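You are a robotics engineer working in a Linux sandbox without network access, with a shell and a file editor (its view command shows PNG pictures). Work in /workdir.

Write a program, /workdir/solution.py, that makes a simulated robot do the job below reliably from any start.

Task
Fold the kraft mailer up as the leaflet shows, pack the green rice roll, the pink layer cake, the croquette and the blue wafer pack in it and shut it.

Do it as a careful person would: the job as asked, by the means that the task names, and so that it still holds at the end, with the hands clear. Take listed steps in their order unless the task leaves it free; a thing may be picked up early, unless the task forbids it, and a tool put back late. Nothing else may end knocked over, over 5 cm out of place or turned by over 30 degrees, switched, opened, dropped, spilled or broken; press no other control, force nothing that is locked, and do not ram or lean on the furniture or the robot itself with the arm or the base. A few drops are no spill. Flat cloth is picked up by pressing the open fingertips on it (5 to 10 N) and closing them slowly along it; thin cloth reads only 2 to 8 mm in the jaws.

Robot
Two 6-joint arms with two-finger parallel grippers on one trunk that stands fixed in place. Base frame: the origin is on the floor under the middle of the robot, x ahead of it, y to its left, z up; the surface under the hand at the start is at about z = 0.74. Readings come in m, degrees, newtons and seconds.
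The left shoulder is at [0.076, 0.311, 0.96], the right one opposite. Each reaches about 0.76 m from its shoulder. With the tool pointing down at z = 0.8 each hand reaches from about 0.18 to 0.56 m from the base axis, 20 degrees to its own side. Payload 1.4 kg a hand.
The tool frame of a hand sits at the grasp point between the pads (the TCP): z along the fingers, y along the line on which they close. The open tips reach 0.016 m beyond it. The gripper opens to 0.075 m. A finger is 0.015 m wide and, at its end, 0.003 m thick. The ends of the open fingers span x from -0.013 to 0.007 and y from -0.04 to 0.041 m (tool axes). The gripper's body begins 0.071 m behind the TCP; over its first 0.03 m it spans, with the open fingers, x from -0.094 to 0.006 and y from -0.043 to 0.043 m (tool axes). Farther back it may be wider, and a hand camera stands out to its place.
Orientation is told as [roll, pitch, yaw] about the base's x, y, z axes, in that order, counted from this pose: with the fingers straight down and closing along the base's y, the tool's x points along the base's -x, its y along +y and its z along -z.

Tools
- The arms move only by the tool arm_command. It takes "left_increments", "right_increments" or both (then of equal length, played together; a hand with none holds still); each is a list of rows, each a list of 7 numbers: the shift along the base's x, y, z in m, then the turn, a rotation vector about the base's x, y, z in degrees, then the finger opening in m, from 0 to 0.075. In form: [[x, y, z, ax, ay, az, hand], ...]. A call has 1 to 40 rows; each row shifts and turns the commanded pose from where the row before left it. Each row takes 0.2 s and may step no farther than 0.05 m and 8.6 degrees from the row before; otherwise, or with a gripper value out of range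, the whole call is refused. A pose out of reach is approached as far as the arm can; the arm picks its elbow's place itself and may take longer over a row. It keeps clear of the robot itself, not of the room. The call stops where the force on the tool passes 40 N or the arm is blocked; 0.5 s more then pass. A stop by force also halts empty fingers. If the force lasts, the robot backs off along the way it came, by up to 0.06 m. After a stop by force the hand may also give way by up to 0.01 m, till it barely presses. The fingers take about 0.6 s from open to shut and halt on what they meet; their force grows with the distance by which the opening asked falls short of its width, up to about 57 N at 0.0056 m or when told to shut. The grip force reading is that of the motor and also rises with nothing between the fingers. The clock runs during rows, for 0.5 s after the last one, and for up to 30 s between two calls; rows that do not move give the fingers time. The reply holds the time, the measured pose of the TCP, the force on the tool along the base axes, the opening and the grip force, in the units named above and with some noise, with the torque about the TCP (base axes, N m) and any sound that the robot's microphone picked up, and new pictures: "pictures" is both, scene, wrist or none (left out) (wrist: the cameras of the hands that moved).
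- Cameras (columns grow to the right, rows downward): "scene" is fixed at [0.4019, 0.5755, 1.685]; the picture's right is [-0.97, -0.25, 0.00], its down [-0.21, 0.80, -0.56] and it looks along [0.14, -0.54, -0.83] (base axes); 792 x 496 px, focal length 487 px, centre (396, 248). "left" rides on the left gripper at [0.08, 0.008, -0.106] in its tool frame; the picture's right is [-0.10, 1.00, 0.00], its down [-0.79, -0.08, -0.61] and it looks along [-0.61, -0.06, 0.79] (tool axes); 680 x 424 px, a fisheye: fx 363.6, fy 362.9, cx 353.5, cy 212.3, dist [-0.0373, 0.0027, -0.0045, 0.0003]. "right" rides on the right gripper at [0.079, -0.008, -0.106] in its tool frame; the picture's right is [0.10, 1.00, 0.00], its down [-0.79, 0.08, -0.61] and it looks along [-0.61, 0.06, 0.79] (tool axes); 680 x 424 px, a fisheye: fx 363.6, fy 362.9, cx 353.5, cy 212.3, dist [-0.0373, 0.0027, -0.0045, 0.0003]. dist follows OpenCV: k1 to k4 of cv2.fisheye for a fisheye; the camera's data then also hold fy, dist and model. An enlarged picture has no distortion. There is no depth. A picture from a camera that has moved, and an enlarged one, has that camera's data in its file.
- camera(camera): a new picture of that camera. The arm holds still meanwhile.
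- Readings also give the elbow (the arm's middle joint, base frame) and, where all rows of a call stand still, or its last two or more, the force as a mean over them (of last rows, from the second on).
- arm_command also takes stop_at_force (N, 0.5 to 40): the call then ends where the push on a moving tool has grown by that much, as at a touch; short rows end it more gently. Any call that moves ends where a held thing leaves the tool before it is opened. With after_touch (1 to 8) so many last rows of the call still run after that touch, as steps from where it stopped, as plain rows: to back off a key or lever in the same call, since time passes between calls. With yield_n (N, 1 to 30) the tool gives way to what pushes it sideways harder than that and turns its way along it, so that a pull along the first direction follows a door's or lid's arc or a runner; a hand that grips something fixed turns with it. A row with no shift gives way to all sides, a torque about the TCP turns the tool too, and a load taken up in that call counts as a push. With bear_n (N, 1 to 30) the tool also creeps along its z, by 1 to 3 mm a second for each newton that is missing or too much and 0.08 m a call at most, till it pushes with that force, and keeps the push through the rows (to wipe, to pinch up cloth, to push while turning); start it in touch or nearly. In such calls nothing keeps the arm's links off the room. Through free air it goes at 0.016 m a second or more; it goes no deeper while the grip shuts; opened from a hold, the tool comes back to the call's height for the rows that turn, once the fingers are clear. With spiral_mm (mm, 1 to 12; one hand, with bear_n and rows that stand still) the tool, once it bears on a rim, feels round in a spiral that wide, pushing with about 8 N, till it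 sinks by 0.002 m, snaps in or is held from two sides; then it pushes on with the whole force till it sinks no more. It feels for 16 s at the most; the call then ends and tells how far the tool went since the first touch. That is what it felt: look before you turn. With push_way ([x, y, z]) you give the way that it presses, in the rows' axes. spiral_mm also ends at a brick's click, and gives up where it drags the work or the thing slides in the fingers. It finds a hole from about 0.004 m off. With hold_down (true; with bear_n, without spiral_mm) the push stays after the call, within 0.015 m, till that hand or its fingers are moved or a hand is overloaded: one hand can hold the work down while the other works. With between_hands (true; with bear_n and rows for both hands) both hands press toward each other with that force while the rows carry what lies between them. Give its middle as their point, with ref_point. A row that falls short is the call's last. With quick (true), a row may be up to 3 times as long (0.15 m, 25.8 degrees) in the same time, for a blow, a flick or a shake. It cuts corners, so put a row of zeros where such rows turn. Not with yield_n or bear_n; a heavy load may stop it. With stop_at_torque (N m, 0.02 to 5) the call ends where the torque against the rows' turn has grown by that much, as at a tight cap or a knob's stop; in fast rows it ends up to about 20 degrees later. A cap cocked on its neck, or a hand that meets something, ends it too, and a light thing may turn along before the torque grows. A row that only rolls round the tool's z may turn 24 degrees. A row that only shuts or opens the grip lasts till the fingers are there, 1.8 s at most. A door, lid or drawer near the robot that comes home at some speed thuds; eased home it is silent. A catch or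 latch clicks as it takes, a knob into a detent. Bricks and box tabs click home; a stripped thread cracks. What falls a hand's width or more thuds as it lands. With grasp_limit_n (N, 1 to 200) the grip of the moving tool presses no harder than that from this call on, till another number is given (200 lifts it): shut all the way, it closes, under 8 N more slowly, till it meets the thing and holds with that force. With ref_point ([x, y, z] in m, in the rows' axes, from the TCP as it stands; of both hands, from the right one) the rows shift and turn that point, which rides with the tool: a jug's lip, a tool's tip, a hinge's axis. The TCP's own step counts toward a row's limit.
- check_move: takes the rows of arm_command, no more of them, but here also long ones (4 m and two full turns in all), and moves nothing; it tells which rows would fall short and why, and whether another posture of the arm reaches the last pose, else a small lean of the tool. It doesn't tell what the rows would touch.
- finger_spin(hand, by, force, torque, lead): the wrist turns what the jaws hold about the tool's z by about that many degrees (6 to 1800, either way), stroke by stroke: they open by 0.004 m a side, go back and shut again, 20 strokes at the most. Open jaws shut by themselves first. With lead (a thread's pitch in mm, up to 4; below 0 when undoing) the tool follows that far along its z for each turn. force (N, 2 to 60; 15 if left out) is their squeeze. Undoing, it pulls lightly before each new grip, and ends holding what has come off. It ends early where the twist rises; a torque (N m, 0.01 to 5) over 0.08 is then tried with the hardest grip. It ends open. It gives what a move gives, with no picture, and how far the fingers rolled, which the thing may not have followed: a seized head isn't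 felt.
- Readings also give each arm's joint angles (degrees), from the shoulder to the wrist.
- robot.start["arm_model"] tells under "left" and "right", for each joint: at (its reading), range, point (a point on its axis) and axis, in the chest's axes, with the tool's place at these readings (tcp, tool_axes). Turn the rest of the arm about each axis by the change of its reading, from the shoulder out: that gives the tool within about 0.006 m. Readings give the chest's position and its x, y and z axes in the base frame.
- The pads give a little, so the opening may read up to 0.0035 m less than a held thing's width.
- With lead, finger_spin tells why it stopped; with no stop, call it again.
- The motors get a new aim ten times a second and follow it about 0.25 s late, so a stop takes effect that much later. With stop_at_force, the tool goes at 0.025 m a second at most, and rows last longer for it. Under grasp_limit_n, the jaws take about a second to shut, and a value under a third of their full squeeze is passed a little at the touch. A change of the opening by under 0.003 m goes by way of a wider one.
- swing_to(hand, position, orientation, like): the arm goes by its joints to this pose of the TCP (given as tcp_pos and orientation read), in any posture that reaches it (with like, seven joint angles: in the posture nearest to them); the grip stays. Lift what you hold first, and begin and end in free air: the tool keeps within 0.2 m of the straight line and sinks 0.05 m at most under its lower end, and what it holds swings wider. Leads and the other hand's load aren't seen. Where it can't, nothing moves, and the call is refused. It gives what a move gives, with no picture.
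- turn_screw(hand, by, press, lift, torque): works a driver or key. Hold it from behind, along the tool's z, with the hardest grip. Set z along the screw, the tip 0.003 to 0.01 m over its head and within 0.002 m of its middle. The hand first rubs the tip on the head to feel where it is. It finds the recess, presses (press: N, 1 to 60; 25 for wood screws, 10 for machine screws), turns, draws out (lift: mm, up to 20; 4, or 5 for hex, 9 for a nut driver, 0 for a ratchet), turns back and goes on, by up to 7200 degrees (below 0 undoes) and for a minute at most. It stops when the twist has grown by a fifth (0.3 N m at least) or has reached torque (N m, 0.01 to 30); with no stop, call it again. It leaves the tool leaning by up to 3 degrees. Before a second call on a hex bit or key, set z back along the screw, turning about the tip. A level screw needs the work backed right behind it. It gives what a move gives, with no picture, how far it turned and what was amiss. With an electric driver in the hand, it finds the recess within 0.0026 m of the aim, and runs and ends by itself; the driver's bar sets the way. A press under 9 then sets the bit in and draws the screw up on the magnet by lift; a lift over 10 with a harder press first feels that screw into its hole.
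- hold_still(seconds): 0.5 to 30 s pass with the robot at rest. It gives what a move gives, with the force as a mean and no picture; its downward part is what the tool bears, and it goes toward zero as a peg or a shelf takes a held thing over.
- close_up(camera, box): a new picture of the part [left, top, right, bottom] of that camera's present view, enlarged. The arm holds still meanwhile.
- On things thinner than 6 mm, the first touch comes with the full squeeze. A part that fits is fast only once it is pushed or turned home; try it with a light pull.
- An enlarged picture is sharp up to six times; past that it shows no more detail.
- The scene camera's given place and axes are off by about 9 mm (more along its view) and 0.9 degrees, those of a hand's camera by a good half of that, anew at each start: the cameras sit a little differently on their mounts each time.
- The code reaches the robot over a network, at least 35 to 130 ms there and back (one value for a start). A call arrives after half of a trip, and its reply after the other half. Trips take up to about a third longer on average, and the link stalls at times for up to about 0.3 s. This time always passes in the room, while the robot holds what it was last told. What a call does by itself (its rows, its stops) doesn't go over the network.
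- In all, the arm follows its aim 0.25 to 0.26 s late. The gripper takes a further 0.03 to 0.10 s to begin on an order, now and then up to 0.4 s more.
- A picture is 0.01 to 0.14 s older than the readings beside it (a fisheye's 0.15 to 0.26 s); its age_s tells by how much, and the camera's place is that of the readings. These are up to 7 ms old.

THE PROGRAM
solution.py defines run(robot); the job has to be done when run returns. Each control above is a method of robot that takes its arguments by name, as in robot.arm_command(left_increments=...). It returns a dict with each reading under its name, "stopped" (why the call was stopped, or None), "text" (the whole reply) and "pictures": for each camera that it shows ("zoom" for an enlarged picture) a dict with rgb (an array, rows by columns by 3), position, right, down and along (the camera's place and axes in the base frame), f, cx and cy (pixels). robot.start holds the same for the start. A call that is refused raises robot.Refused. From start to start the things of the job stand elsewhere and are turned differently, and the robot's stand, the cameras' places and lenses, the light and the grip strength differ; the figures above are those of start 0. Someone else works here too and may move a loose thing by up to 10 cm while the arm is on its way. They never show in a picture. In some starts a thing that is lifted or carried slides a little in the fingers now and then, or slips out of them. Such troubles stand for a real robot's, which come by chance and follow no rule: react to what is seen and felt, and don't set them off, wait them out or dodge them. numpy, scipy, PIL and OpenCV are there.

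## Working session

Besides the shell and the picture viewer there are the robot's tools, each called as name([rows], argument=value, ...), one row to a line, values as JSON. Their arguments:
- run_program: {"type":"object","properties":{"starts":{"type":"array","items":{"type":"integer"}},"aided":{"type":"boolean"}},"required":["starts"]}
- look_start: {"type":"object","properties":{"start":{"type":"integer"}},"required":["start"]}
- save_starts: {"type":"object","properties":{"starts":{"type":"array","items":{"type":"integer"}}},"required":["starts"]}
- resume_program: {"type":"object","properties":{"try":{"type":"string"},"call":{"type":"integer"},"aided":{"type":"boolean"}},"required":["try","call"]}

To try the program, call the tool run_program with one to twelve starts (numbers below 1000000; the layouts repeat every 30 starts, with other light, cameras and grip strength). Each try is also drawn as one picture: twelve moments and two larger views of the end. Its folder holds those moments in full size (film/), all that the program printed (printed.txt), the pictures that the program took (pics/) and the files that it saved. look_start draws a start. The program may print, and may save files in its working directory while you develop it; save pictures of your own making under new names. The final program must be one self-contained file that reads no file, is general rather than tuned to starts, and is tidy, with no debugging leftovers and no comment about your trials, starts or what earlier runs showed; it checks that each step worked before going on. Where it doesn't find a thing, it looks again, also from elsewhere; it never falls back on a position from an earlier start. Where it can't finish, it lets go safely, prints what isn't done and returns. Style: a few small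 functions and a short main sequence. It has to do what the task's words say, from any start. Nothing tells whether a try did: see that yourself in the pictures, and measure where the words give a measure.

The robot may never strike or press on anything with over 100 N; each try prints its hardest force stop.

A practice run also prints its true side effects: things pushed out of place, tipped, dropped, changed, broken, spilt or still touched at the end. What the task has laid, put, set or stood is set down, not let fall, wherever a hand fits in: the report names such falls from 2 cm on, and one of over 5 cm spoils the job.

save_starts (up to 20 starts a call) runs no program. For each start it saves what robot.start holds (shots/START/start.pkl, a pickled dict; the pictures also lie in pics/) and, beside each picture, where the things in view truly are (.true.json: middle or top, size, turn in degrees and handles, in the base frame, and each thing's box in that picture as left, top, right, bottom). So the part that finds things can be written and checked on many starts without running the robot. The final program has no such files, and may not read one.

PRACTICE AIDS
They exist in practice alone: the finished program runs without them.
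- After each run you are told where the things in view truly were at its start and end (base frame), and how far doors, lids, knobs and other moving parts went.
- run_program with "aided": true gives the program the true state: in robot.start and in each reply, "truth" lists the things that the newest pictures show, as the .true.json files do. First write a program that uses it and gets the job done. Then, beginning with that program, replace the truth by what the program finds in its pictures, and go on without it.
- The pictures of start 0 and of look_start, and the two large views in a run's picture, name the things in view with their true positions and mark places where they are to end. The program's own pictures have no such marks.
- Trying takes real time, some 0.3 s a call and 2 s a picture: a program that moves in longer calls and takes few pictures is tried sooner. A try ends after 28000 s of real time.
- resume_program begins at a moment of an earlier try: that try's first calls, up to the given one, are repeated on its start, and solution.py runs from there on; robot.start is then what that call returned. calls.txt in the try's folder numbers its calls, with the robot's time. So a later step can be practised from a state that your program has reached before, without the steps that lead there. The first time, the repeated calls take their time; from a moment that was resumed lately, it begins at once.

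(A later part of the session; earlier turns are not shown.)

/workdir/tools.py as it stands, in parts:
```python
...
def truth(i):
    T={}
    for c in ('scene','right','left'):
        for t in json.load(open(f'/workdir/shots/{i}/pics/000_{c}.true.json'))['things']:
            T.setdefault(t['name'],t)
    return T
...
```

```bash
cd /workdir; cat src/a_geom.py src/b_card.py src/c_belief.py
```

```text
"""Fold the kraft mailer, pack the four snacks in it and shut it.

Lengths on the mailer are in millimetres in its own frame: u along the front wall, v from the
front wall towards the lid, z up from the table. All else is in metres in the robot's base frame.
"""
import cv2
import numpy as np
from scipy.spatial.transform import Rotation

TABLE = 0.74
HANDS = ('left', 'right')
SIDE = {'left': 1, 'right': -1}
AHEAD, LEFT, UP = np.eye(3)
DOWN = np.diag([-1.0, 1.0, -1.0])
TIP = 0.016


class Failed(Exception):
    """A step could not be brought off."""


# ---------------------------------------------------------------- geometry

def turn(vector):
    return Rotation.from_rotvec(np.asarray(vector, float)).as_matrix()


def spin(axis, degrees):
    axis = np.asarray(axis, float)
    return turn(axis / np.linalg.norm(axis) * np.radians(degrees))


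def rotvec(matrix):
    return Rotation.from_matrix(matrix).as_rotvec()


def unit(v):
    v = np.asarray(v, float)
    return v / (np.linalg.norm(v, axis=-1, keepdims=True) + 1e-12)


def wrap(degrees):
    return (degrees + 180.0) % 360.0 - 180.0


def leaning(way, degrees):
    """The direction that leans from the vertical towards a level way by so much."""
    return UP * np.cos(np.radians(degrees)) + unit(way) * np.sin(np.radians(degrees))


def tool_axes(wrist, camera):
    """The tool's axes when, seen from the fingertips, the wrist and the hand camera lie in these directions."""
    z = -unit(wrist)
    x = unit(camera - (camera @ z) * z)
    return np.array([x, np.cross(z, x), z]).T


def project(cam, points):
    d = np.asarray(points) - cam['position']
    x, y, z = d @ cam['right'], d @ cam['down'], d @ cam['along']
    if cam.get('model') == 'fisheye':
        r = np.hypot(x, y) + 1e-12
        t = np.arctan2(r, z)
        scale = t * np.polyval([*cam['dist'][::-1], 1.0], np.minimum(t * t, 2.0)) / r
    else:
        scale = 1.0 / np.maximum(z, 1e-3)
    return np.stack([cam['cx'] + cam['f'] * x * scale, cam['cy'] + cam.get('fy', cam['f']) * y * scale], -1)


def rays(cam, pixels):
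    pixels = np.asarray(pixels, float)
    x = (pixels[..., 0] - cam['cx']) / cam['f']
    y = (pixels[..., 1] - cam['cy']) / cam.get('fy', cam['f'])
    z = np.ones_like(x)
    if cam.get('model') == 'fisheye':
        t = d = np.hypot(x, y) + 1e-12
        for _ in range(8):
            t = d / np.polyval([*cam['dist'][::-1], 1.0], t * t)
        x, y, z = x / d * np.sin(t), y / d * np.sin(t), np.cos(t)
    return unit(np.stack([x, y, z], -1) @ np.array([cam['right'], cam['down'], cam['along']]))


def on_plane(cam, pixels, z):
    d = rays(cam, pixels)
    return cam['position'] + d * ((z - cam['position'][2]) / np.minimum(d[..., 2:], -1e-3))


def sample(image, pixels):
    """Bilinear values of a picture at pixel places of any shape; zero outside it."""
    xy = np.asarray(pixels, np.float32)
    flat = xy.reshape(-1, 2) - 0.5
    flat = np.concatenate([flat, np.zeros((-len(flat) % 512 or 512, 2), np.float32)]).reshape(-1, 512, 2)
    values = cv2.remap(image, flat, None, cv2.INTER_LINEAR, borderMode=cv2.BORDER_CONSTANT)
    return values.reshape((-1,) + image.shape[2:])[:xy.size // 2].reshape(xy.shape[:-1] + image.shape[2:])


class Chain:
    """The kinematics of one arm."""
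    JOINTS = [0, 1, 3, 4, 5, 6]

    def __init__(self, model, chest):
        self.zero = np.radians(model['at'])[self.JOINTS]
        self.limits = np.radians(model['range'])[self.JOINTS]
        self.points = np.array(model['point'])[self.JOINTS] + chest
        self.axes = unit(np.array(model['axis'])[self.JOINTS])
        self.tcp = np.array(model['tcp']) + chest
        self.tool = Rotation.from_matrix(np.array(model['tool_axes']).T).as_matrix()

    def forward(self, q):
        """TCP, tool axes, and a point on and the direction of each joint's axis."""
        R, t, points, axes = np.eye(3), np.zeros(3), [], []
        for point, axis, r in zip(self.points, self.axes, turn(self.axes * (q - self.zero)[:, None])):
            points.append(R @ point + t)
            axes.append(R @ axis)
            t, R = R @ (point - r @ point) + t, R @ r
        return R @ self.tcp + t, R @ self.tool, np.array(points), np.array(axes)

    def jacobian(self, q, point):
        _, _, points, axes = self.forward(q)
        return np.vstack([np.cross(axes, point - points).T, axes.T])

    def inverse(self, p, R, q):
        """Joint angles for a pose, searched from q, and by how far they miss it."""
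        for _ in range(50):
            p0, R0, points, axes = self.forward(q)
            error = np.r_[p - p0, 0.2 * rotvec(R @ R0.T)]
            if np.linalg.norm(error) < 2e-5:
                break
            J = np.vstack([np.cross(axes, p0 - points).T, 0.2 * axes.T])
            step = np.linalg.solve(J.T @ J + 1e-4 * np.eye(6), J.T @ error)
            q = np.clip(q + step * min(1.0, 0.4 / (np.abs(step).max() + 1e-12)), *self.limits.T)
        return q, np.linalg.norm(error)


# ---------------------------------------------------------------- the mailer

def mirrored(half):
    return half + [(-u, v) for u, v in half[::-1] if u]


def die_cut():
    """Each panel's parent, a point on its crease, the way it points from there, and its outline."""
    panels = {
        'base': (None, (0, 0), (0, 1), mirrored([(91.7, -58), (91.7, 58)])),
        'front': ('base', (0, -58), (0, -1),
                  mirrored([(0, -108.5), (5, -109.5), (9.2, -113.6), (11, -118.9), (89.4, -118.9), (89.4, -58)])),
        'back': ('base', (0, 58), (0, 1), mirrored([(89.4, 58), (89.4, 120)])),
        'lid': ('back', (0, 120), (0, 1), mirrored([(83.3, 120), (83.3, 233.8)])),
        'tuck': ('lid', (0, 233.8), (0, 1),
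                 mirrored([(79.5, 233.8), (79.5, 267), (78, 276.5), (72.6, 284.6), (65.9, 289.1), (58.2, 290.7)])),
    }
    ear = [(89.4, 59.7), (139, 59.7), (142.8, 64), (142.8, 101.7), (118, 115.8), (89.4, 117.8)]
    for s, side in ((-1, 'L'), (1, 'R')):
        for name, parent, outline in (
                ('front ear', 'front', [(u, -v) for u, v in ear]),
                ('back ear', 'back', ear),
                ('outer', 'base', [(91.7, -58), (153.7, -58), (153.7, 58), (91.7, 58)]),
                ('top', 'outer ' + side, [(153.7, -55.5), (158.6, -55.3), (158.6, 55.3), (153.7, 55.5)]),
                ('inner', 'top ' + side, [(158.6, -55.3), (218.2, -52.3), (218.2, -41), (220.2, -40), (220.2, -21),
                                          (218.2, -20), (218.2, 20), (220.2, 21), (220.2, 40), (218.2, 41),
                                          (218.2, 52.3), (158.6, 55.3)]),
                ('wing', 'lid', [(83.3, 122.2), (92, 123.3), (100.4, 127), (110.2, 134), (121, 145.4),
                                 (129.2, 156.4), (137.3, 169.5), (137.3, 209.5), (83.3, 229.5)])):
            panels[f'{name} {side}'] = (parent, (s * outline[0][0], 0), (s, 0), [(s * u, v) for u, v in outline])
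    return panels


PANELS = die_cut()
NAMES = list(PANELS)
CREASES = NAMES[1:]
HALF_CARD = 0.0008
HUB = (0, 56)


def rim_samples(step=6.0):
    """Points along every panel's rim in the flat blank, their outward directions, and their panels."""
    points, normals, owners = [], [], []
    for k, (_, _, _, outline) in enumerate(PANELS.values()):
        corners = np.array(outline, float)
        sense = np.sign(cv2.contourArea(corners.astype(np.float32), True))
        for a, b in zip(corners, np.roll(corners, -1, 0)):
            n = int(np.linalg.norm(b - a) / step + 0.4)
            for i in range(n):
                points.append([*(a + (b - a) * (i + 0.5) / n), 0.0])
                normals.append(sense * unit([b[1] - a[1], a[0] - b[0], 0.0]))
                owners.append(k)
    return np.array(points) / 1000, np.array(normals), np.array(owners)


def panel_map():
    """The number of the panel at each half millimetre of the flat blank, or -1."""
    image = np.full((1200, 1200), -1, np.int16)
    for k, (_, _, _, outline) in enumerate(PANELS.values()):
        cv2.fillPoly(image, [np.round((np.array(outline) + 300) * 2).astype(np.int32)], k)
    return image


def lineage():
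    """Which creases carry which panels."""
    table = np.zeros((len(NAMES), len(CREASES)), bool)
    for k, name in enumerate(NAMES):
        while name != 'base':
            table[k, CREASES.index(name)] = True
            name = PANELS[name][0]
    return table


RIM, RIM_OUT, RIM_PANEL = rim_samples()
PANEL_MAP = panel_map()
CARRIES = lineage()


class Card:
    """The mailer at a given place (x, y, yaw) with given crease angles, in radians."""

    def __init__(self, state):
        self.origin = np.array([state[0], state[1], TABLE])
        self.yaw = np.degrees(state[2])
        self.axes = turn(UP * state[2])
        self.angle = dict(zip(CREASES, np.degrees(state[3:])))
        R, t, self.pivots, self.hinges = [self.axes], [self.origin + UP * HALF_CARD], [], []
        for name, angle in zip(CREASES, state[3:]):
            parent, point, way, _ = PANELS[name]
            k = NAMES.index(parent)
            point, axis = np.array([*point, 0.0]) / 1000, np.array([way[1], -way[0], 0.0])
            r = turn(axis * angle)
            self.pivots.append(R[k] @ point + t[k])
            self.hinges.append(R[k] @ axis)
            R.append(R[k] @ r)
            t.append(self.pivots[-1] - R[-1] @ point)
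        self.R, self.t = np.array(R), np.array(t)

    def at(self, u, v, z):
        return self.origin + self.axes @ np.array([u, v, z]) / 1000

    def way(self, u, v):
        return self.axes @ unit([u, v, 0])

    def local(self, point):
        return 1000 * (point - self.origin) @ self.axes

    def on(self, panel, u, v, lift=0.0):
        """Where a point of the flat blank now is; lift is towards the panel's inner face."""
        k = NAMES.index(panel)
        return self.R[k] @ np.array([u, v, lift]) / 1000 + self.t[k]

    def rim(self):
        R = self.R[RIM_PANEL]
        return (np.einsum('nij,nj->ni', R, RIM) + self.t[RIM_PANEL], np.einsum('nij,nj->ni', R, RIM_OUT), R[:, :, 2])

    def hit(self, eye, directions):
        """The first panel that each ray meets (-1 for none), and how far off."""
        eyes = np.einsum('kji,kj->ki', self.R, eye - self.t)
        d = np.einsum('kji,nj->kni', self.R, directions)
        reach = -eyes[:, None, 2] / np.where(np.abs(d[..., 2]) < 1e-9, 1e-9, d[..., 2])
        cell = np.clip((eyes[:, None, :2] + reach[..., None] * d[..., :2]) * 2000 + 600.5, 0, 1199).astype(int)
        inside = (PANEL_MAP[cell[..., 1], cell[..., 0]] == np.arange(len(NAMES))[:, None]) & (reach > 0)
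        reach = np.where(inside, reach, np.inf)
        return np.where(inside.any(0), reach.argmin(0), -1), reach.min(0)

    def motion(self, points, panels):
        """How points of the given panels move with the place and with each crease."""
        J = np.zeros((len(points), 3 + len(CREASES), 3))
        J[:, 0, 0] = J[:, 1, 1] = 1.0
        J[:, 2] = np.cross(UP, points - self.origin)
        J[:, 3:] = np.cross(self.hinges, points[:, None] - np.array(self.pivots)) * CARRIES[panels][..., None]
        return J


# ---------------------------------------------------------------- seeing

def warmth(rgb):
    """How much redder than blue each pixel is, and how bright."""
    image = cv2.GaussianBlur(rgb.astype(np.float32), (0, 0), 0.8)
    return (image[..., 0] - image[..., 2]) / (image[..., 0] + image[..., 2] + 40), image.mean(2)


def finger_apex(picture, guess, zoom=4, half=48):
    """The pixel at the very end of the dark finger near the guessed pixel, or None."""
    x0, y0 = int(guess[0] - half), int(guess[1] - half)
    grey = picture['rgb'][y0:y0 + 2 * half + 20, x0:x0 + 2 * half].astype(np.float32).max(2)
    grey = cv2.resize(cv2.GaussianBlur(grey, (0, 0), 0.6), None, fx=zoom, fy=zoom, interpolation=cv2.INTER_CUBIC)
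    level = 0.6 * np.percentile(grey, 3) + 0.4 * np.percentile(grey, 70)
    for _ in range(2):
        dark = cv2.morphologyEx((grey < level).astype(np.uint8), cv2.MORPH_OPEN, np.ones((2 * zoom, 2 * zoom)))
        n, labels, stats, _ = cv2.connectedComponentsWithStats(dark)
        blobs = [k for k in range(1, n) if 6 * zoom < stats[k, 1] < len(grey) - 12 * zoom
                 and stats[k, 1] + stats[k, 3] == len(grey)]
        if not blobs:
            return None
        ys, xs = np.nonzero(labels == max(blobs, key=lambda k: stats[k, 4]))
        top = ys.min()
        x = xs[ys < top + 3 * zoom].mean()
        beyond = grey[top - 6 * zoom:top - 3 * zoom, max(0, int(x) - 4 * zoom):int(x) + 4 * zoom]
        level = 0.5 * (grey[top + 6 * zoom, int(x)] + np.median(beyond))
    return np.array([x0 + (x + 0.5) / zoom, y0 + top / zoom])


class Belief:
    """One Kalman filter for the errors of both arms and all cameras, and for the mailer's place and creases.

    Each joint has a fixed error, one that drifts as it turns, and play that trails its last motion.
    A posture is an array of two rows: the joints' readings, and the side (-1 to 1) their play is on.
    """
    FIXED = {'left': slice(0, 6), 'right': slice(24, 30)}
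    DRIFT = {'left': slice(6, 12), 'right': slice(30, 36)}
    PLAY = {'left': slice(12, 18), 'right': slice(36, 42)}
    MOUNT = {'left': slice(18, 24), 'right': slice(42, 48), 'scene': slice(48, 54)}
    CARD = slice(54, 57 + len(CREASES))
    DRIFT_SD = np.radians([0.5, 0.4, 0.4, 0.5, 0.5, 0.5])

    def __init__(self, chains):
        self.chains = chains
        self.x = np.zeros(self.CARD.stop)
        sd = np.full(len(self.x), 1e-3)
        for hand in HANDS:
            sd[self.FIXED[hand]] = np.radians([1.0, 1.5, 1.5, 2.0, 2.0, 2.0])
            sd[self.DRIFT[hand]] = self.DRIFT_SD
            self.x[self.PLAY[hand]], sd[self.PLAY[hand]] = np.radians(0.2), np.radians(0.15)
            sd[self.MOUNT[hand]] = [0.005] * 3 + [0.009] * 3
        sd[self.MOUNT['scene']] = [0.01] * 3 + [0.014] * 3
        self.P = np.diag(sd ** 2)
        self.seen_from = {}

    def card(self, x=None):
        return Card((self.x if x is None else x)[self.CARD])

    def index(self, crease):
        return self.CARD.start + 3 + CREASES.index(crease)

    def loosen(self, mm, degrees):
        """The mailer may have been shifted and turned by about so much."""
        k = np.arange(3) + self.CARD.start
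        self.P[k, k] += np.array([mm / 1000, mm / 1000, np.radians(degrees)]) ** 2

    def expect(self, crease, degrees, give):
        k = self.index(crease)
        self.x[k], self.P[k], self.P[:, k] = np.radians(degrees), 0.0, 0.0
        self.P[k, k] = np.radians(give) ** 2

    def doubt(self, crease):
        return np.degrees(np.sqrt(self.P[self.index(crease), self.index(crease)]))

    def kept(self, hand, q):
        """How much of each joint's changing error still holds at q."""
        moved = np.abs(q - self.seen_from.get(hand, q))
        return np.exp(-0.5 * (moved / 0.9) ** 2 - moved / 6.0)

    def advance(self, hand, q):
        keep, k = 0.995 * self.kept(hand, q), self.DRIFT[hand]
        self.x[k] *= keep
        self.P[k] *= keep[:, None]
        self.P[:, k] *= keep
        self.P[k, k] += np.diag(self.DRIFT_SD ** 2 * (1 - keep ** 2))
        self.seen_from[hand] = q

    def joint_error(self, hand, posture, x=None):
        x = self.x if x is None else x
        return x[self.FIXED[hand]] + self.kept(hand, posture[0]) * x[self.DRIFT[hand]] - posture[1] * x[self.PLAY[hand]]

    def correction(self, hand, posture, x=None):
        """The rigid motion that takes the hand from where it is read to where it truly is."""
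        p0, R0, _, _ = self.chains[hand].forward(posture[0])
        p1, R1, _, _ = self.chains[hand].forward(posture[0] + self.joint_error(hand, posture, x))
        R = R1 @ R0.T
        return R, p1 - R @ p0

    def camera(self, picture, x=None):
        """The picture with its camera's true pose, and how that pose changes with the state."""
        x = self.x if x is None else x
        name, posture = picture['camera'], picture.get('posture')
        axes = np.array([picture['right'], picture['down'], picture['along']]).T
        mount = x[self.MOUNT[name]]
        position, axes = picture['position'] + axes @ mount[:3], axes @ turn(mount[3:])
        J = np.zeros((6, len(x)))
        if name in HANDS:
            R, t = self.correction(name, posture, x)
            position, axes = R @ position + t, R @ axes
            J[:, self.FIXED[name]] = J[:, self.DRIFT[name]] = self.chains[name].jacobian(posture[0], position)
            J[:, self.PLAY[name]] = -J[:, self.FIXED[name]] * posture[1]
        J[:, self.MOUNT[name]] = np.kron(np.eye(2), axes)
        return dict(picture, position=position, right=axes[:, 0], down=axes[:, 1], along=axes[:, 2]), J

    def calibrate_mount(self, picture, tcp, tool, opening):
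        """Find the hand camera's place on the gripper from both fingertips in its picture."""
        k = self.MOUNT[picture['camera']]
        tips = tcp + np.array([[0.0055, s * (opening / 2 + 0.0016), 0.0155] for s in (-1, 1)]) @ tool.T
        axes = np.array([picture['right'], picture['down'], picture['along']]).T

        def pixels(mount):
            right, down, along = (axes @ turn(mount[3:])).T
            return project(dict(picture, position=picture['position'] + axes @ mount[:3],
                                right=right, down=down, along=along), tips).ravel()

        found = [finger_apex(picture, guess) for guess in pixels(self.x[k]).reshape(2, 2)]
        if found[0] is None or found[1] is None:
            return False
        x, J = self.x, np.zeros((4, len(self.x)))
        for _ in range(3):
            J[:, k] = np.array([pixels(x[k] + d) - pixels(x[k]) for d in 1e-5 * np.eye(6)]).T / 1e-5
            surprise = np.ravel(found) - pixels(x[k]) + J @ (x - self.x)
            S = J @ self.P @ J.T + 0.4 ** 2 * np.eye(4)
            gain = self.P @ J.T @ np.linalg.inv(S)
            x = self.x + gain @ surprise
        if surprise @ np.linalg.solve(S, surprise) > 25:
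            return False
        self.x, self.P = x, self.P - gain @ J @ self.P
        return True

    def outline(self, picture, x):
        """The mailer's outline in a picture: pixels, outward normals, and their rates of change with the state."""
        cam, Jcam = self.camera(picture, x)
        card = self.card(x)
        points, out, faces = card.rim()
        sight = unit(points - cam['position'])
        away = unit(np.cross(sight, np.cross(out, faces)))
        away *= np.sign(np.sum(away * out, 1))[:, None]
        points = points + HALF_CARD * faces * np.sign(np.sum(away * faces, 1))[:, None]
        pixels = project(cam, points)
        height, width = picture['rgb'].shape[:2]
        keep = (np.abs(pixels - [width / 2, height / 2]) < [width / 2 - 3, height / 2 - 3]).all(1)
        keep &= sight @ cam['along'] > 0.3
        for gap in (0.001, 0.003):
            keep &= card.hit(cam['position'], unit(points + gap * away - cam['position']))[0] < 0
        points, pixels, away, panels = points[keep], pixels[keep], away[keep], RIM_PANEL[keep]
        rate = np.stack([project(cam, points + d) - pixels for d in 1e-5 * np.eye(3)], -1) / 1e-5
        along = unit(np.einsum('nij,nj->ni', rate, np.cross(out, faces)[keep]))
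        normal = along[:, ::-1] * [1, -1]
        normal *= np.sign(np.einsum('ni,nij,nj->n', normal, rate, away))[:, None]
        G = np.einsum('ni,nij->nj', normal, rate)
        J = -np.hstack([G, np.cross(points - cam['position'], G)]) @ Jcam
        J[:, self.CARD] = np.einsum('nkj,nj->nk', card.motion(points, panels), G)
        return pixels, normal, J, panels

    def update(self, picture):
        """Fit the state to the card's edges in a picture. Returns how many edge points agreed."""
        if picture['camera'] in HANDS:
            self.advance(picture['camera'], picture['posture'][0])
        warm, light = warmth(picture['rgb'])
        x, spread = self.x, self.P
        information = np.linalg.inv(self.P)
        for tolerance in (6.0, 4.0, 2.5, 1.5, 1.0, 0.8):
            pixels, normal, J, panels = self.outline(picture, x)
            if len(pixels) < 10:
                return 0
            reach = np.minimum(2.5 * np.sqrt(np.einsum('ni,ij,nj->n', J, spread, J)) + 2 * tolerance, 70)
            steps = np.arange(-int(reach.max()) - 5, int(reach.max()) + 5.5, 0.5)
            line = pixels[:, None] + steps[None, :, None] * normal[:, None]
            w, lit = sample(warm, line), sample(light, line) > 45
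            edge = (w[:, 6:-10] - w[:, 10:-6]) * (lit[:, :-16] & lit[:, 16:] & (w[:, :-16] > 0.09) & (w[:, 16:] < 0.02))
            steps = steps[8:-8]
            edge *= np.abs(steps) <= reach[:, None]
            peak = (edge[:, 1:-1] >= edge[:, :-2]) & (edge[:, 1:-1] > edge[:, 2:]) & (edge[:, 1:-1] > 0.04)
            nearest = np.where(peak, np.abs(steps[1:-1]), np.inf).argmin(1) + 1
            ok = peak.any(1)
            if ok.sum() < 10:
                return 0
            offset, Jk = steps[nearest][ok], J[ok]
            step = np.zeros_like(x)
            for scale in np.geomspace(max(np.median(np.abs(offset)), tolerance), tolerance, 6):
                weight = 1 / (1 + ((offset - Jk @ step) / scale) ** 2) ** 2 / (1.5 * scale) ** 2
                spread = np.linalg.inv(information + (Jk.T * weight) @ Jk)
                step = spread @ (Jk.T @ (weight * offset) - information @ (x - self.x))
            x = x + step
        self.x, self.P = x, (spread + spread.T) / 2
        self.trace = (pixels, pixels[ok] + offset[:, None] * normal[ok], np.abs(offset - Jk @ step) < 2)
        return int(np.sum(np.abs(offset - Jk @ step) < 2))
```

```bash
cd /workdir; cat src/d_rig.py src/e_find.py src/f_flat.py
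```

```text
# ---------------------------------------------------------------- moving

class Hand:
    """One arm's readings and the pose that it was last told."""
    LAG = np.radians([0.18, 0.45, 0.42, 0.35, 0.22, 0.22])
    STIFFNESS = np.array([80.0, 80.0, 80.0, 40.0, 12.0, 15.0])
    push = np.zeros(3)

    def __init__(self, name, belief, reply):
        self.name, self.belief, self.chain = name, belief, belief.chains[name]
        self.sense = np.zeros(6)
        self.read(reply)
        self.told_opening = float(np.clip(self.opening, 0, 0.075))
        self.settle()

    def read(self, reply):
        self.q = np.radians(reply[self.name + '_joint angles'])[Chain.JOINTS]
        self.tcp = np.array(reply[self.name + '_tcp_pos'])
        self.tool = Rotation.from_euler('xyz', reply[self.name + '_orientation'], degrees=True).as_matrix() @ DOWN
        self.force = np.array(reply[self.name + '_wrist_force'])
        self.opening = reply[self.name + '_gripper_width']

    def settle(self):
        """Take it that the arm has been told to stay where it is."""
        self.told, self.push = (self.tcp, self.tool), np.zeros(3)
        self.aim = self.pose()
        self.aim_q = self.q + self.belief.joint_error(self.name, self.posture())

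    def posture(self):
        return np.array([self.q, self.sense])

    def pose(self):
        """Where the point between the fingertips truly is, and the tool's axes."""
        R, t = self.belief.correction(self.name, self.posture())
        return R @ (self.tcp + TIP * self.tool[:, 2]) + t, R @ self.tool

    def within_reach(self, tip, R):
        """These axes, leaned towards the shoulder as far as the arm needs to reach tip with a bent elbow."""
        q = self.aim_q
        across = np.cross(UP, self.chain.points[1] - tip)
        for lean in range(0, 60, 3):
            q, miss = self.chain.inverse(tip - TIP * (spin(across, lean) @ R)[:, 2], spin(across, lean) @ R, q)
            points = self.chain.forward(q)[2]
            if miss < 1e-3 and np.linalg.norm(points[3] - points[1]) < 0.475:
                return spin(across, lean) @ R
        return R

    def steer(self, tip, R, push):
        """The TCP pose to ask for so that the fingertips truly come to tip and push there with a force."""
        q, miss = self.chain.inverse(tip - TIP * R[:, 2], R, self.aim_q)
        self.sense = np.clip(self.sense + (q - self.aim_q) / np.radians(0.25), -1, 1)
        self.aim, self.aim_q, self.miss, self.push = (tip, R), q, miss, push
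        lean = push @ self.chain.jacobian(q, tip)[:3] / self.STIFFNESS
        q = q - self.belief.joint_error(self.name, np.array([q, self.sense])) + self.sense * self.LAG + lean
        return self.chain.forward(np.clip(q, *self.chain.limits.T))[:2]


class Rig:
    """The robot, moved by where its fingertips are truly to go."""

    def __init__(self, robot):
        self.robot = robot
        start = robot.start
        self.belief = Belief({h: Chain(start['arm_model'][h], np.array(start['chest position'])) for h in HANDS})
        self.hands = {h: Hand(h, self.belief, start) for h in HANDS}

    def take(self, reply):
        for hand in self.hands.values():
            hand.read(reply)
        self.reply = reply
        return reply

    def picture(self, camera):
        picture = dict(self.robot.camera(camera=camera)['pictures'][camera], camera=camera)
        if camera in HANDS:
            picture['posture'] = self.hands[camera].posture()
        return picture

    def move(self, paths, speed=0.03, turning=7.5, rest=0, **options):
        """Lead each named hand through its list of (tip, axes, opening); None keeps what it had.

        The lists are played together. speed and turning are the most for one row.
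        """
        rows = {name: [] for name in paths}
        for k in range(max(len(path) for path in paths.values())):
            legs, count = {}, 1
            for name, path in paths.items():
                hand = self.hands[name]
                tip, R, opening, push = (*path[min(k, len(path) - 1)], np.zeros(3))[:4]
                tip, R = hand.aim[0] if tip is None else tip, hand.aim[1] if R is None else R
                opening = hand.told_opening if opening is None else opening
                swing = rotvec(R @ hand.aim[1].T)
                shift = tip - TIP * R[:, 2] - hand.aim[0] + TIP * hand.aim[1][:, 2]
                count = max(count, np.linalg.norm(shift) / speed, np.degrees(np.linalg.norm(swing)) / turning,
                            np.linalg.norm(push - hand.push) / 5.0)
                legs[name] = (*hand.aim, hand.told_opening, hand.push, tip, swing, opening, push)
            count = int(np.ceil(count - 1e-6))
            for name, (tip0, R0, opening0, push0, tip, swing, opening, push) in legs.items():
                hand = self.hands[name]
                for s in np.arange(1, count + 1) / count:
                    p, R = hand.steer(tip0 + s * (tip - tip0), turn(s * swing) @ R0, push0 + s * (push - push0))
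                    shift, angle = p - hand.told[0], np.degrees(rotvec(R @ hand.told[1].T))
                    cut = min(1.0, 0.049 / (np.linalg.norm(shift) + 1e-9), 8.5 / (np.linalg.norm(angle) + 1e-9))
                    hand.told = (hand.told[0] + cut * shift, turn(np.radians(cut * angle)) @ hand.told[1])
                    hand.told_opening = float(np.clip(opening0 + s * (opening - opening0), 0, 0.075))
                    rows[name].append([*map(float, cut * shift), *map(float, cut * angle), hand.told_opening])
        for name in paths:
            rows[name] += [[0.0] * 6 + [self.hands[name].told_opening]] * rest
        for first in range(0, len(next(iter(rows.values()))), 40):
            chunk = {name + '_increments': rows[name][first:first + 40] for name in paths}
            reply = self.take(self.robot.arm_command(**chunk, pictures='none', **options))
            if reply['stopped'] or 'out of reach' in reply['text']:
                for name in HANDS if reply['stopped'] else paths:
                    self.hands[name].settle()
                return False
        return True




# ---------------------------------------------------------------- finding things

CELL = 0.004
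GRID = np.stack(np.meshgrid(np.arange(0.1, 0.85, CELL), np.arange(-0.72, 0.66, CELL), TABLE, indexing='ij'), -1)[:, :, 0]


def from_above(cam, image, z=TABLE):
    """A picture laid out on the grid of the table, zero where it does not reach."""
    points = GRID + UP * (z - TABLE)
    return sample(image, project(cam, points)) * (unit(points - cam['position']) @ cam['along'] > 0.4)


def blank_rings():
    """A band just inside and one just outside the flat blank's outline, centred on the base panel."""
    size = int(0.32 / CELL)
    mask = np.zeros((2 * size + 1, 2 * size + 1), np.uint8)
    for _, _, _, outline in PANELS.values():
        cv2.fillPoly(mask, [np.round(np.array(outline)[:, ::-1] / 1000 / CELL + size).astype(np.int32)], 1)
    disc = cv2.getStructuringElement(cv2.MORPH_ELLIPSE, (11, 11))
    return (mask - cv2.erode(mask, disc)).astype(np.float32), (cv2.dilate(mask, disc) - mask).astype(np.float32)


def find_blank(belief, pictures):
    """The place at which the flat blank best fits all pictures, and how well (0 to 1 for each picture)."""
    maps = []
    for picture in pictures:
        cam, (warm, light) = belief.camera(picture)[0], warmth(picture['rgb'])
        maps.append([from_above(cam, (test & (light > 50)).astype(np.float32)) for test in (warm > 0.09, warm < -0.01)])
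    rings, best = blank_rings(), (0.0, None)
    size = len(rings[0])
    for yaw in range(-180, 180, 4):
        warp = cv2.getRotationMatrix2D((size // 2, size // 2), yaw, 1.0)
        inner, outer = (cv2.warpAffine(ring, warp, (size, size)) / ring.sum() for ring in rings)
        total = 0.0
        for kraft, blue in maps:
            fit = (cv2.filter2D(kraft, -1, inner - 0.5 * outer, borderType=cv2.BORDER_CONSTANT)
                   + cv2.filter2D(blue, -1, outer - inner, borderType=cv2.BORDER_CONSTANT)) / 2
            total = total + cv2.dilate(fit, np.ones((7, 7))) + 0.2 * fit
        if total.max() > best[0]:
            best = (total.max(), [*GRID[np.unravel_index(total.argmax(), total.shape)][:2], np.radians(yaw)])
    return best[1], best[0] / 1.2 / len(pictures)


def free_table(belief, pictures):
    """The x of the table's near edge, and the y at which the room round the blank ends to the right and left."""
    card = belief.card()
    flat = np.clip(((GRID - card.origin) @ card.axes)[..., :2] * 2000 + 600, 0, 1199).astype(int)
    blank = (PANEL_MAP[flat[..., 1], flat[..., 0]] >= 0).astype(np.uint8)
    near, around = (cv2.dilate(blank, np.ones((n, n))) > 0 for n in (7, 21))
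    table, taken = np.zeros(blank.shape, bool), np.zeros(blank.shape, np.uint8)
    for picture in pictures:
        cam = belief.camera(picture)[0]
        warm, light = (from_above(cam, image) for image in warmth(picture['rgb']))
        bare = around & ~near & (warm < -0.01) & (light > 70)
        if bare.sum() > 50:
            lit = light > 0.65 * np.median(light[bare])
            table |= lit & (warm < 0.6 * np.median(warm[bare]))
            taken |= lit & (warm > 0.4 * np.median(warm[bare])) & ~near
    x, y = GRID[..., 0], GRID[..., 1]
    rows = cv2.erode((table & (np.abs(y) < 0.45)).astype(np.uint8), np.ones((7, 7))).sum(1) > 10
    edge = x[rows.argmax(), 0] - 3 * CELL
    taken = (cv2.morphologyEx(taken, cv2.MORPH_OPEN, np.ones((4, 4))) > 0) & (x > edge + 0.03) & (x < 0.62)
    middle = card.at(*HUB, 0)[1]
    return edge, y[taken & (y < middle)].max(initial=-0.4), y[taken & (y > middle)].min(initial=0.4)


# ---------------------------------------------------------------- the flat blank

def survey(rig, middle, calibrate=False):
    """Look at the flat blank from above with both hands and the scene camera."""
    rig.move({name: [(np.array([0.38, 0.5 * middle + side * 0.27, 0.97]), tool_axes(UP, side * LEFT), 0.075)]
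              for name, side in SIDE.items()}, speed=0.045, rest=1)
    pictures = [rig.picture(camera) for camera in (*HANDS, 'scene')]
    belief = rig.belief
    for picture, hand in zip(pictures, rig.hands.values()):
        if calibrate:
            belief.calibrate_mount(picture, hand.tcp, hand.tool, hand.opening)
    place, fit = find_blank(belief, pictures)
    belief.x[belief.CARD][:3] = place
    belief.loosen(12, 3)
    agreed = [belief.update(picture) for picture in pictures]
    print('   survey', fit, agreed)
    return pictures


def drag(rig, shift, angle, force=10.0):
    """Press on the blank with both hands, and slide and turn it under them."""
    hub = rig.belief.card().at(*HUB, 1.6)
    shift, angle = shift / 0.72, angle / 0.66
    above, landing, slide = {}, {}, {}
    for name, side in SIDE.items():
        way = np.array([hub + s * shift + spin(UP, (s - 0.5) * angle) @ LEFT * side * 0.085
                        for s in np.linspace(0, 1, 5)])
        way = np.vstack([way, way[-1] + 0.016 * unit(way[-1] - way[-2])])
        axes = [rig.hands[name].within_reach(p, tool_axes(leaning(side * LEFT, 10), -AHEAD)) for p in way]
        above[name] = [(way[0] + UP * z, axes[0], 0.0) for z in (0.05, 0.012)]
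        landing[name] = [(way[0] - UP * 0.006, None, None)]
        slide[name] = [(way[0], None, None, -force * UP)] + [
            (p, R, None, force * (0.42 * ahead - UP)) for p, R, ahead in zip(way, axes, unit(np.gradient(way, axis=0)))]
    rig.move(above, speed=0.045)
    rig.move(landing, speed=0.004)
    rig.move(slide, speed=0.015)
    rig.move({name: [(hand.pose()[0], None, None), (hand.pose()[0] + UP * 0.05, None, None)]
              for name, hand in rig.hands.items()})


def lay_out(rig):
    """Bring the blank between the trays, with its front wall to the right and its lid to the left."""
    edge, right, left = free_table(rig.belief, survey(rig, 0.0, calibrate=True))
    middle = (max(right, min(left - 0.6, -0.3)) + min(left, max(right + 0.6, 0.3))) / 2
    print('   table', round(edge, 3), round(right, 3), round(left, 3), round(middle, 3))
    for _ in range(12):
        card = rig.belief.card()
        angle = wrap(-card.yaw)
        shift = np.array([max(0.38, edge + 0.1), middle - 0.03 * (abs(angle) < 50), TABLE]) - card.at(*HUB, 0)
        print('   off', 1000 * shift, round(angle, 1), rig.robot.seen.get('kraft mailer', {}).get('centre'), card.origin * 1000)
        if abs(angle) < 7 and np.linalg.norm(shift) < 0.02:
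            return
        most = 50 if np.linalg.norm(shift) < 0.06 else 15
        drag(rig, shift * min(1.0, 0.09 / np.linalg.norm(shift)), np.clip(angle, -most, most))
        survey(rig, middle)
    raise Failed('the blank could not be slid into place')
```

```bash
cd /workdir; cat dev.py solution.py tools.py mont.py
```

```text
"""loads the parts of the program into one namespace"""
import glob as _g
for _f in sorted(_g.glob('/workdir/src/*.py')):
    exec(compile(open(_f).read(),_f,'exec'),globals())
np.set_printoptions(precision=1,suppress=True,linewidth=220)
def tag(r,name,key=None):
    p=dict(r['pictures'][key or name],camera=name)
    if name in HANDS: p['q']=np.radians(r[name+'_joint angles'])[Chain.JOINTS]
    return p
def toolR(o): return Rotation.from_euler('xyz',o,degrees=True).as_matrix()@DOWN
def overlay(bel,pic,trace=True):
    im=pic['rgb'].copy(); cam,_=bel.camera(pic); card=bel.card()
    P,_,_=card.rim(); d=P-cam['position']; L=np.linalg.norm(d,axis=1)
    vis=card.hit(cam['position'],d/L[:,None])[1]>L-0.003
    for a in project(cam,P[vis&(d@cam['along']>0.02)]): cv2.circle(im,(int(a[0]),int(a[1])),1,(255,0,0),-1)
    if trace and getattr(bel,'trace',None) is not None:
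        for a,g in zip(*bel.trace[1:]): cv2.circle(im,(int(a[0]),int(a[1])),1,(0,255,0) if g else (255,255,0),-1)
    return im
import pickle,os,time
from PIL import Image
class Proxy:
    """counts calls, keeps replies and the truth, saves the state for resuming"""
    def __init__(s,robot): s.r=robot; s.start=robot.start; s.n=0; s.truth={}; s.seen={}; s.Refused=robot.Refused; s.rig=None; s.note(robot.start)
    def note(s,r):
        if r.get('pictures') and r.get('truth'):
            s.seen={t['name'].replace('kraft mailer ',''):t for t in r['truth']}; s.truth.update(s.seen)
    def __getattr__(s,k):
        if k.startswith('__'): raise AttributeError(k)
        def f(**kw):
            r=getattr(s.r,k)(**kw); s.n+=1; s.note(r)
            os.makedirs('rec',exist_ok=True); pickle.dump(dict(r,call=k,kw=kw),open(f'rec/{s.n:04d}.pkl','wb'))
            odd=[l for l in r['text'].split('\n') if not l.startswith(('stops so far','clock','left_','right_','left joints','right joints','chest'))]
            if k not in('camera','close_up') and (odd or r['stopped']): print('  !',s.n,r['stopped'] or '',' | '.join(odd)[:330])
            return r
        return f
def checkpoint(rig,name=''):
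    px=rig.robot; rig.robot=None; os.makedirs('ck',exist_ok=True)
    pickle.dump((rig,px.n,px.truth),open(f'ck/{px.n}.pkl','wb')); rig.robot=px
    if name: print('== ck',px.n,name,'t=%.0f'%rig.reply['clock'])
def begin(robot,resume=None):
    px=Proxy(robot)
    if resume:
        rig,px.n,px.truth=pickle.load(open(_g.glob(f'/workdir/runs/{resume[0]:03d}_*/ck/{resume[1]}.pkl')[0],'rb')); rig.robot=px
        return rig
    return Rig(px)
def short(n): return ''.join(w[0] for w in n.split())
TRUE={'front wall':'front','back wall':'back','lid':'lid','tuck flap':'tuck'}
for _s,_S in (('left','L'),('right','R')):
    for _a,_b in (('front ear','front ear'),('back ear','back ear'),('outer wall','outer'),('wall top','top'),('inner wall','inner'),('lid wing','wing')): TRUE[f'{_s} {_a}']=f'{_b} {_S}'
def ang(rig):
    s=rig.robot.seen; m=s.get('kraft mailer',{})
    print('    T',m.get('centre'),m.get('yaw'),m.get('tilt'),{TRUE[n]:t['now'] for n,t in s.items() if 'now' in t and abs(t['now'])>0.5})
def adopt(rig,place=False):
    """copy the true crease angles (and place) into the belief"""
    b=rig.belief
    for n,t in rig.robot.seen.items():
        if 'now' in t: b.expect(TRUE[n],t['now'],0.3)
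def hold(card,yaw,*tilts):
    """tool down with the camera towards azimuth yaw of the box frame, then tilted about box axes"""
    R=spin(UP,yaw-180)@DOWN
    for ax,d in tilts: R=spin({'u':[1,0,0],'v':[0,1,0],'z':UP}[ax],d)@R
    return card.axes@R
def say(rig,h,tag=''):
    H=rig.hands[h]; c=rig.belief.card(); p,R=H.pose()
    print(rig.robot.n,tag,h[0],'tip',c.local(p),'aim',c.local(H.aim[0]),'rot',np.degrees(rotvec(R@H.aim[1].T))@c.axes,'F',H.force@c.axes,'w %.1f'%(1000*H.opening),'MISS %.3f'%H.miss if getattr(H,'miss',0)>1e-3 else '')
def see(rig,cam,use=True):
    p=rig.picture(cam); rig.belief.trace=None
    if use=='truth': adopt(rig)
    n=rig.belief.update(p) if use else 0
    os.makedirs('ov',exist_ok=True); Image.fromarray(overlay(rig.belief,p)).save(f'ov/{rig.robot.n:04d}_{cam}.png'); checkpoint(rig)
    return p
def quickstart(robot):
    rig=begin(robot); b=rig.belief; m=rig.robot.truth['kraft mailer']
    b.x[54:57]=[*m['centre'][:2],np.radians(m['yaw'])]; b.loosen(1,0.3)
    b.update(dict(robot.start['pictures']['scene'],camera='scene'))
    rig.move({h:[(np.array([0.36,s*0.16,0.9]),spin(UP,-s*35)@DOWN,0.075)] for h,s in (('left',1),('right',-1))},rest=1)
    for h in HANDS:
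        p=rig.picture(h); H=rig.hands[h]
        print(h,b.calibrate_mount(p,H.tcp,H.tool,H.opening),b.update(p))
    return rig
def zoom(rig,h,side=0,half=30):
    H=rig.hands[h]; x=353.5+side*(H.opening/2+0.0016)/0.142*363+(-6 if h=='left' else 6); y=170
    return rig.robot.close_up(camera=h,box=[int(x-half*1.6),int(y-half),int(x+half*1.6),int(y+half)])
def retruth(rig,cam):
    """look, and put the card where the truth says (mm rounding only)"""
    see(rig,cam,False); adopt(rig); ang(rig)
def line(rig,h,*names,tag=''):
    H=rig.hands[h]; c=rig.belief.card(); p,R=H.pose(); s=rig.robot.seen; inv={v:k for k,v in TRUE.items()}; m=s.get('kraft mailer',{})
    print(rig.robot.n,tag,c.local(p),'F',(H.force@c.axes).round(),[s.get(inv[n],{}).get('now') for n in names],m.get('centre'),m.get('yaw'))
def reach(rig,h,tip,R):
    H=rig.hands[h]; q,m=H.chain.inverse(tip-TIP*R[:,2],R,H.aim_q); _,_,P,_=H.chain.forward(q)
    return 'miss %.3f q %s wrist-dist %.3f'%(m,np.degrees(q).round(),np.linalg.norm(P[3]-P[1]))
_move=Rig.move
def _ckmove(self,*a,**k):
    if isinstance(self.robot,Proxy) and hasattr(self,'reply'): checkpoint(self)
    return _move(self,*a,**k)
Rig.move=_ckmove
import sys
sys.path.insert(0,'/workdir')
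from dev import *
def run(robot):
    rig=begin(robot,(34,33))
    for h,o,v0,s,hv,u,names,levers in (('right','left',-119,-1,35,30,['front wall'],[61]),):
        B=rig.belief.card(); H=rig.hands[h]; out=B.way(0,s)
        def pose(d,z,tilt,w,fwd=0,down=0):
            R=tool_axes(leaning(out,tilt),-B.way(1,0)); y=R[:,1]*np.sign(R[:,1]@out)
            return B.at(u,v0+s*d,z+dz)-y*w/2,R,w,-out*fwd-UP*down
        def attempt(tilt,w,fwd,down,rows):
            P=lambda d,z,*a:pose(d,z,tilt,w,*a)
            off=B.local(P(0,0)[0])
            rig.move({h:[P(8,10),P(7,5),P(7,1),P(7,0,0,2),P(6,0,2,4),P(2,0,4,4),P(-2,0,5,4),P(-3,0,6,5),P(-2,0,fwd,down),P(0,0,fwd,down)]}); p0=B.local(H.pose()[0])-off
            rig.move({h:[P(0,18*(k+1)/rows,fwd,0) for k in range(rows)]},speed=0.05); p1=B.local(H.pose()[0])-off
            rig.picture(h); S=rig.robot.seen; a=[S.get(n,{}).get('now',0) for n in names]
            lift=np.radians(a)@levers
            return lift,'%.0f/%.0f>%.0f:%.1f'%(s*p0[1],p0[2],s*p1[1],lift)
        for par in ((18,0,8,10,3),(18,0,8,20,3),(18,0.04,8,20,3),(30,0,8,15,3),(30,0.03,8,15,3),(10,0.04,8,15,3),(42,0,8,15,3),(42,0.02,8,15,3),(25,0,5,15,1),(25,0,11,15,1)):
            dz=0; rig.move({h:[pose(12,z,*par[:2]) for z in (20,10,6,2,-2,-6)]},rest=1); dz=(B.local(H.pose()[0])-B.local(pose(12,0,*par[:2])[0]))[2]+1
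            res=['%.1f'%dz]
            for k in range(3):
                lift,t=attempt(*par); res.append(t)
                if lift>10: break
            m=rig.robot.seen.get('kraft mailer',{}); print(par,*res,m.get('centre'),m.get('yaw'))
            rig.move({h:[pose(22,22,18,0),pose(22,40,18,0),pose(-10,40,18,0),pose(-10,8,18,0),pose(-10,3,18,0),pose(-10,-2,18,0),pose(-10,-10,18,0),pose(-10,25,18,0),pose(12,25,18,0)]})
            rig.belief.loosen(3,1); see(rig,h); B=rig.belief.card()
import pickle, json, numpy as np, cv2
from PIL import Image
def start(i): return pickle.load(open(f'/workdir/shots/{i}/start.pkl','rb'))
def truth(i):
    T={}
    for c in ('scene','right','left'):
        for t in json.load(open(f'/workdir/shots/{i}/pics/000_{c}.true.json'))['things']:
            T.setdefault(t['name'],t)
    return T
def montage(ims,cols,path,scale=1.0,labels=None):
    ims=[cv2.resize(np.ascontiguousarray(i),None,fx=scale,fy=scale,interpolation=cv2.INTER_AREA if scale<1 else cv2.INTER_CUBIC) for i in ims]
    h=max(i.shape[0] for i in ims); w=max(i.shape[1] for i in ims)
    rows=(len(ims)+cols-1)//cols
    M=np.zeros((rows*h,cols*w,3),np.uint8)
    for k,i in enumerate(ims):
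        r,c=divmod(k,cols); M[r*h:r*h+i.shape[0],c*w:c*w+i.shape[1]]=i
        if labels is not None: cv2.putText(M,str(labels[k]),(c*w+4,r*h+16),0,0.55,(255,255,0),2)
    Image.fromarray(M).save(path)
import glob
def rundir(n): return sorted(glob.glob(f'/workdir/runs/{n:03d}_*'))[-1] if n else sorted(glob.glob('/workdir/runs/*'))[-1]
def recs(n): return [pickle.load(open(f,'rb')) for f in sorted(glob.glob(rundir(n)+'/rec/*.pkl'))]
#!/usr/bin/env python3
import sys,glob,os
from tools import *
# usage: mont.py run(or 'last') pattern cols scale [from to]
run=sys.argv[1]
if run=='last': run=sorted(glob.glob('/workdir/runs/*'))[-1]
elif not os.path.isdir(run): run=sorted(glob.glob(f'/workdir/runs/{int(run):03d}_*'))[-1]
fs=sorted(sum([glob.glob(f'{run}/pics/*{p}*.png') if not p.startswith('@') else glob.glob(f'{run}/{p[1:]}*.png') for p in sys.argv[2].split(',')],[]))
if len(sys.argv)>5: fs=fs[int(sys.argv[5]):int(sys.argv[6])]
print(run,[os.path.basename(f)[:-4] for f in fs])
montage([np.array(Image.open(f).convert('RGB')) for f in fs],int(sys.argv[3]),'/workdir/tmp/v.png',float(sys.argv[4]),[os.path.basename(f)[:-4] for f in fs])
```

View /workdir/start0/pics/000_scene.png

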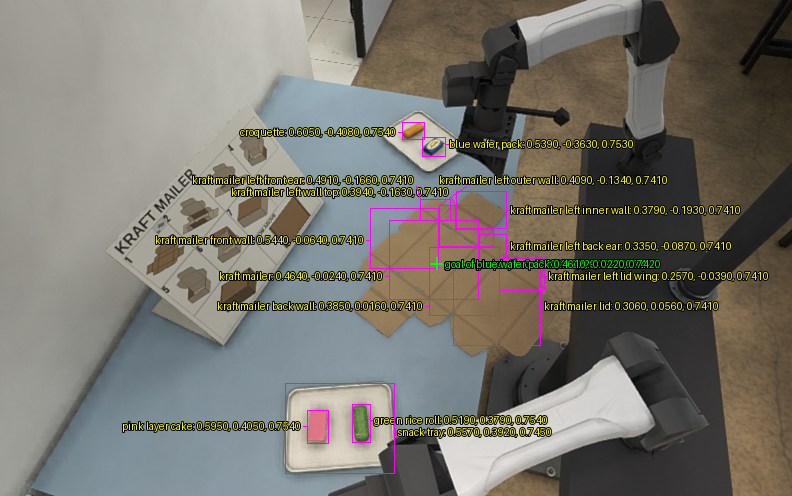

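```bash
cd /workdir; cat runs/035_start15/printed.txt | head -40; ls tmp | head -50; ls runs/035_start15 runs/035_start15/film; python3 -c "
from tools import *
T=truth(15)
for k,t in T.items(): print(k,{a:b for a,b in t.items() if a not in('name','box')})
" | cut -c1-330 | head -40
```

```text
(18, 0, 8, 10, 3) 2.6 -2/-1>-27:0.0 -2/-1>-27:0.0 -2/-1>-26:0.0 [0.366, -0.069, 0.741] -9.0
(18, 0, 8, 20, 3) 1.9 -3/-2>-27:0.0 -3/-2>-27:0.0 -3/-2>-27:0.0 [0.366, -0.068, 0.741] -9.0
(18, 0.04, 8, 20, 3) 2.5 -4/-3>-27:0.0 -4/-2>-27:0.0 -4/-2>-26:0.0 [0.366, -0.068, 0.741] -9.0
(30, 0, 8, 15, 3) 1.6 -2/-2>-23:0.0 -2/-1>-23:0.0 -2/-1>-24:0.0 [0.365, -0.068, 0.741] -9.0
(30, 0.03, 8, 15, 3) 2.2 -3/-2>-21:0.0 -2/-2>-23:0.0 -2/-2>-22:0.0 [0.365, -0.068, 0.741] -10.0
(10, 0.04, 8, 15, 3) 1.9 -5/-2>-29:0.0 -5/-2>-28:1.2 -6/-2>-10:21.0 [0.365, -0.067, 0.741] -10.0
(42, 0, 8, 15, 3) 1.5 0/-3>-5:22.9 [0.365, -0.067, 0.741] -10.0
(42, 0.02, 8, 15, 3) 2.5 -4/-3>-12:28.0 [0.365, -0.067, 0.741] -10.0
(25, 0, 5, 15, 1) 1.9 -0/-2>-7:25.8 [0.365, -0.067, 0.741] -10.0
(25, 0, 11, 15, 1) 2.1 -2/-1>-11:32.6 [0.365, -0.066, 0.741] -10.0
cal22.pkl
edge.py
grip.py
kq.py
lay.py
lay2.py
m0.png
m1.png
m2.png
r.py
rect.png
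slip.py
v.png
runs/035_start15:
calls.txt
ck
film
film.png
ov
pics
printed.txt
rec
solution.py

runs/035_start15/film:
00_57s.png
01_70s.png
02_84s.png
03_95s.png
04_108s.png
05_123s.png
06_132s.png
07_150s.png
08_168s.png
09_188s.png
10_211s.png
11_231s.png
kraft mailer {'centre': [0.432, 0.083, 0.741], 'size': [0.183, 0.116, 0.002], 'yaw': -72.0, 'tilt': 0, 'foot_top_z': [0.74, 0.742]}
green rice roll {'centre': [0.443, 0.393, 0.754], 'size': [0.066, 0.028, 0.021], 'yaw': -84.0, 'tilt': 0, 'foot_top_z': [0.744, 0.765]}
kraft mailer inside {'top': [0.436, 0.085, 0.742], 'size': [0.144, 0.09], 'yaw': -72.0}
pink layer cake {'centre': [0.523, 0.396, 0.754], 'size': [0.054, 0.032, 0.02], 'yaw': -93.0, 'tilt': 0, 'foot_top_z': [0.744, 0.764]}
croquette {'centre': [0.41, -0.343, 0.754], 'size': [0.066, 0.027, 0.021], 'yaw': 159.0, 'tilt': 0, 'foot_top_z': [0.744, 0.765]}
blue wafer pack {'centre': [0.385, -0.419, 0.753], 'size': [0.061, 0.032, 0.018], 'yaw': 168.0, 'tilt': 0, 'foot_top_z': [0.744, 0.762]}
kraft mailer left outer wall {'centre': [0.394, 0.2, 0.741], 'moves': 'turns', 'axis': [0.95, 0.31, 0.0], 'pivot': [0.404, 0.171, 0.741], 'now': -0.0, 'shut_open': [90.0, 0.0]}
kraft mailer left front ear {'centre': [0.313, 0.166, 0.741], 'handles': [[0.311, 0.186, 0.741]], 'moves': 'turns', 'axis': [0.95, 0.31, 0.0], 'pivot': [0.319, 0.141, 0.741], 'now': -0.0, 'shut_open': [90.0, 0.0]}
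kraft mailer left wall top {'centre': [0.384, 0.232, 0.741], 'moves': 'turns', 'axis': [0.95, 0.31, 0.0], 'pivot': [0.384, 0.23, 0.741], 'now': 0.0, 'shut_open': [90.0, 0.0]}
kraft mailer left inner wall {'centre': [0.374, 0.263, 0.741], 'handles': [[0.366, 0.285, 0.741]], 'moves': 'turns', 'axis': [0.95, 0.31, 0.0], 'pivot': [0.383, 0.234, 0.741], 'now': 0.0, 'shut_open': [90.0, 0.0]}
kraft mailer right front ear {'centre': [0.384, -0.053, 0.741], 'handles': [[0.394, -0.071, 0.741]], 'moves': 'turns', 'axis': [-0.95, -0.31, 0.0], 'pivot': [0.374, -0.029, 0.741], 'now': -0.0, 'shut_open': [90.0, 0.0]}
kraft mailer front wall {'centre': [0.348, 0.056, 0.741], 'moves': 'turns', 'axis': [-0.31, 0.95, 0.0], 'pivot': [0.377, 0.066, 0.741], 'now': 0.0, 'shut_open': [90.0, 0.0]}
kraft mailer left back ear {'centre': [0.48, 0.22, 0.741], 'handles': [[0.47, 0.238, 0.741]], 'moves': 'turns', 'axis': [0.95, 0.31, 0.0], 'pivot': [0.489, 0.196, 0.741], 'now': 0.0, 'shut_open': [90.0, 0.0]}
kraft mailer back wall {'centre': [0.517, 0.111, 0.741], 'moves': 'turns', 'axis': [0.31, -0.95, 0.0], 'pivot': [0.487, 0.101, 0.741], 'now': -0.0, 'shut_open': [90.0, 0.0]}
kraft mailer right wall top {'centre': [0.48, -0.065, 0.741], 'moves': 'turns', 'axis': [-0.95, -0.31, 0.0], 'pivot': [0.479, -0.063, 0.741], 'now': 0.0, 'shut_open': [90.0, 0.0]}
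kraft mailer right inner wall {'centre': [0.49, -0.096, 0.741], 'handles': [[0.497, -0.118, 0.741]], 'moves': 'turns', 'axis': [-0.95, -0.31, 0.0], 'pivot': [0.481, -0.067, 0.741], 'now': 0.0, 'shut_open': [90.0, 0.0]}
```

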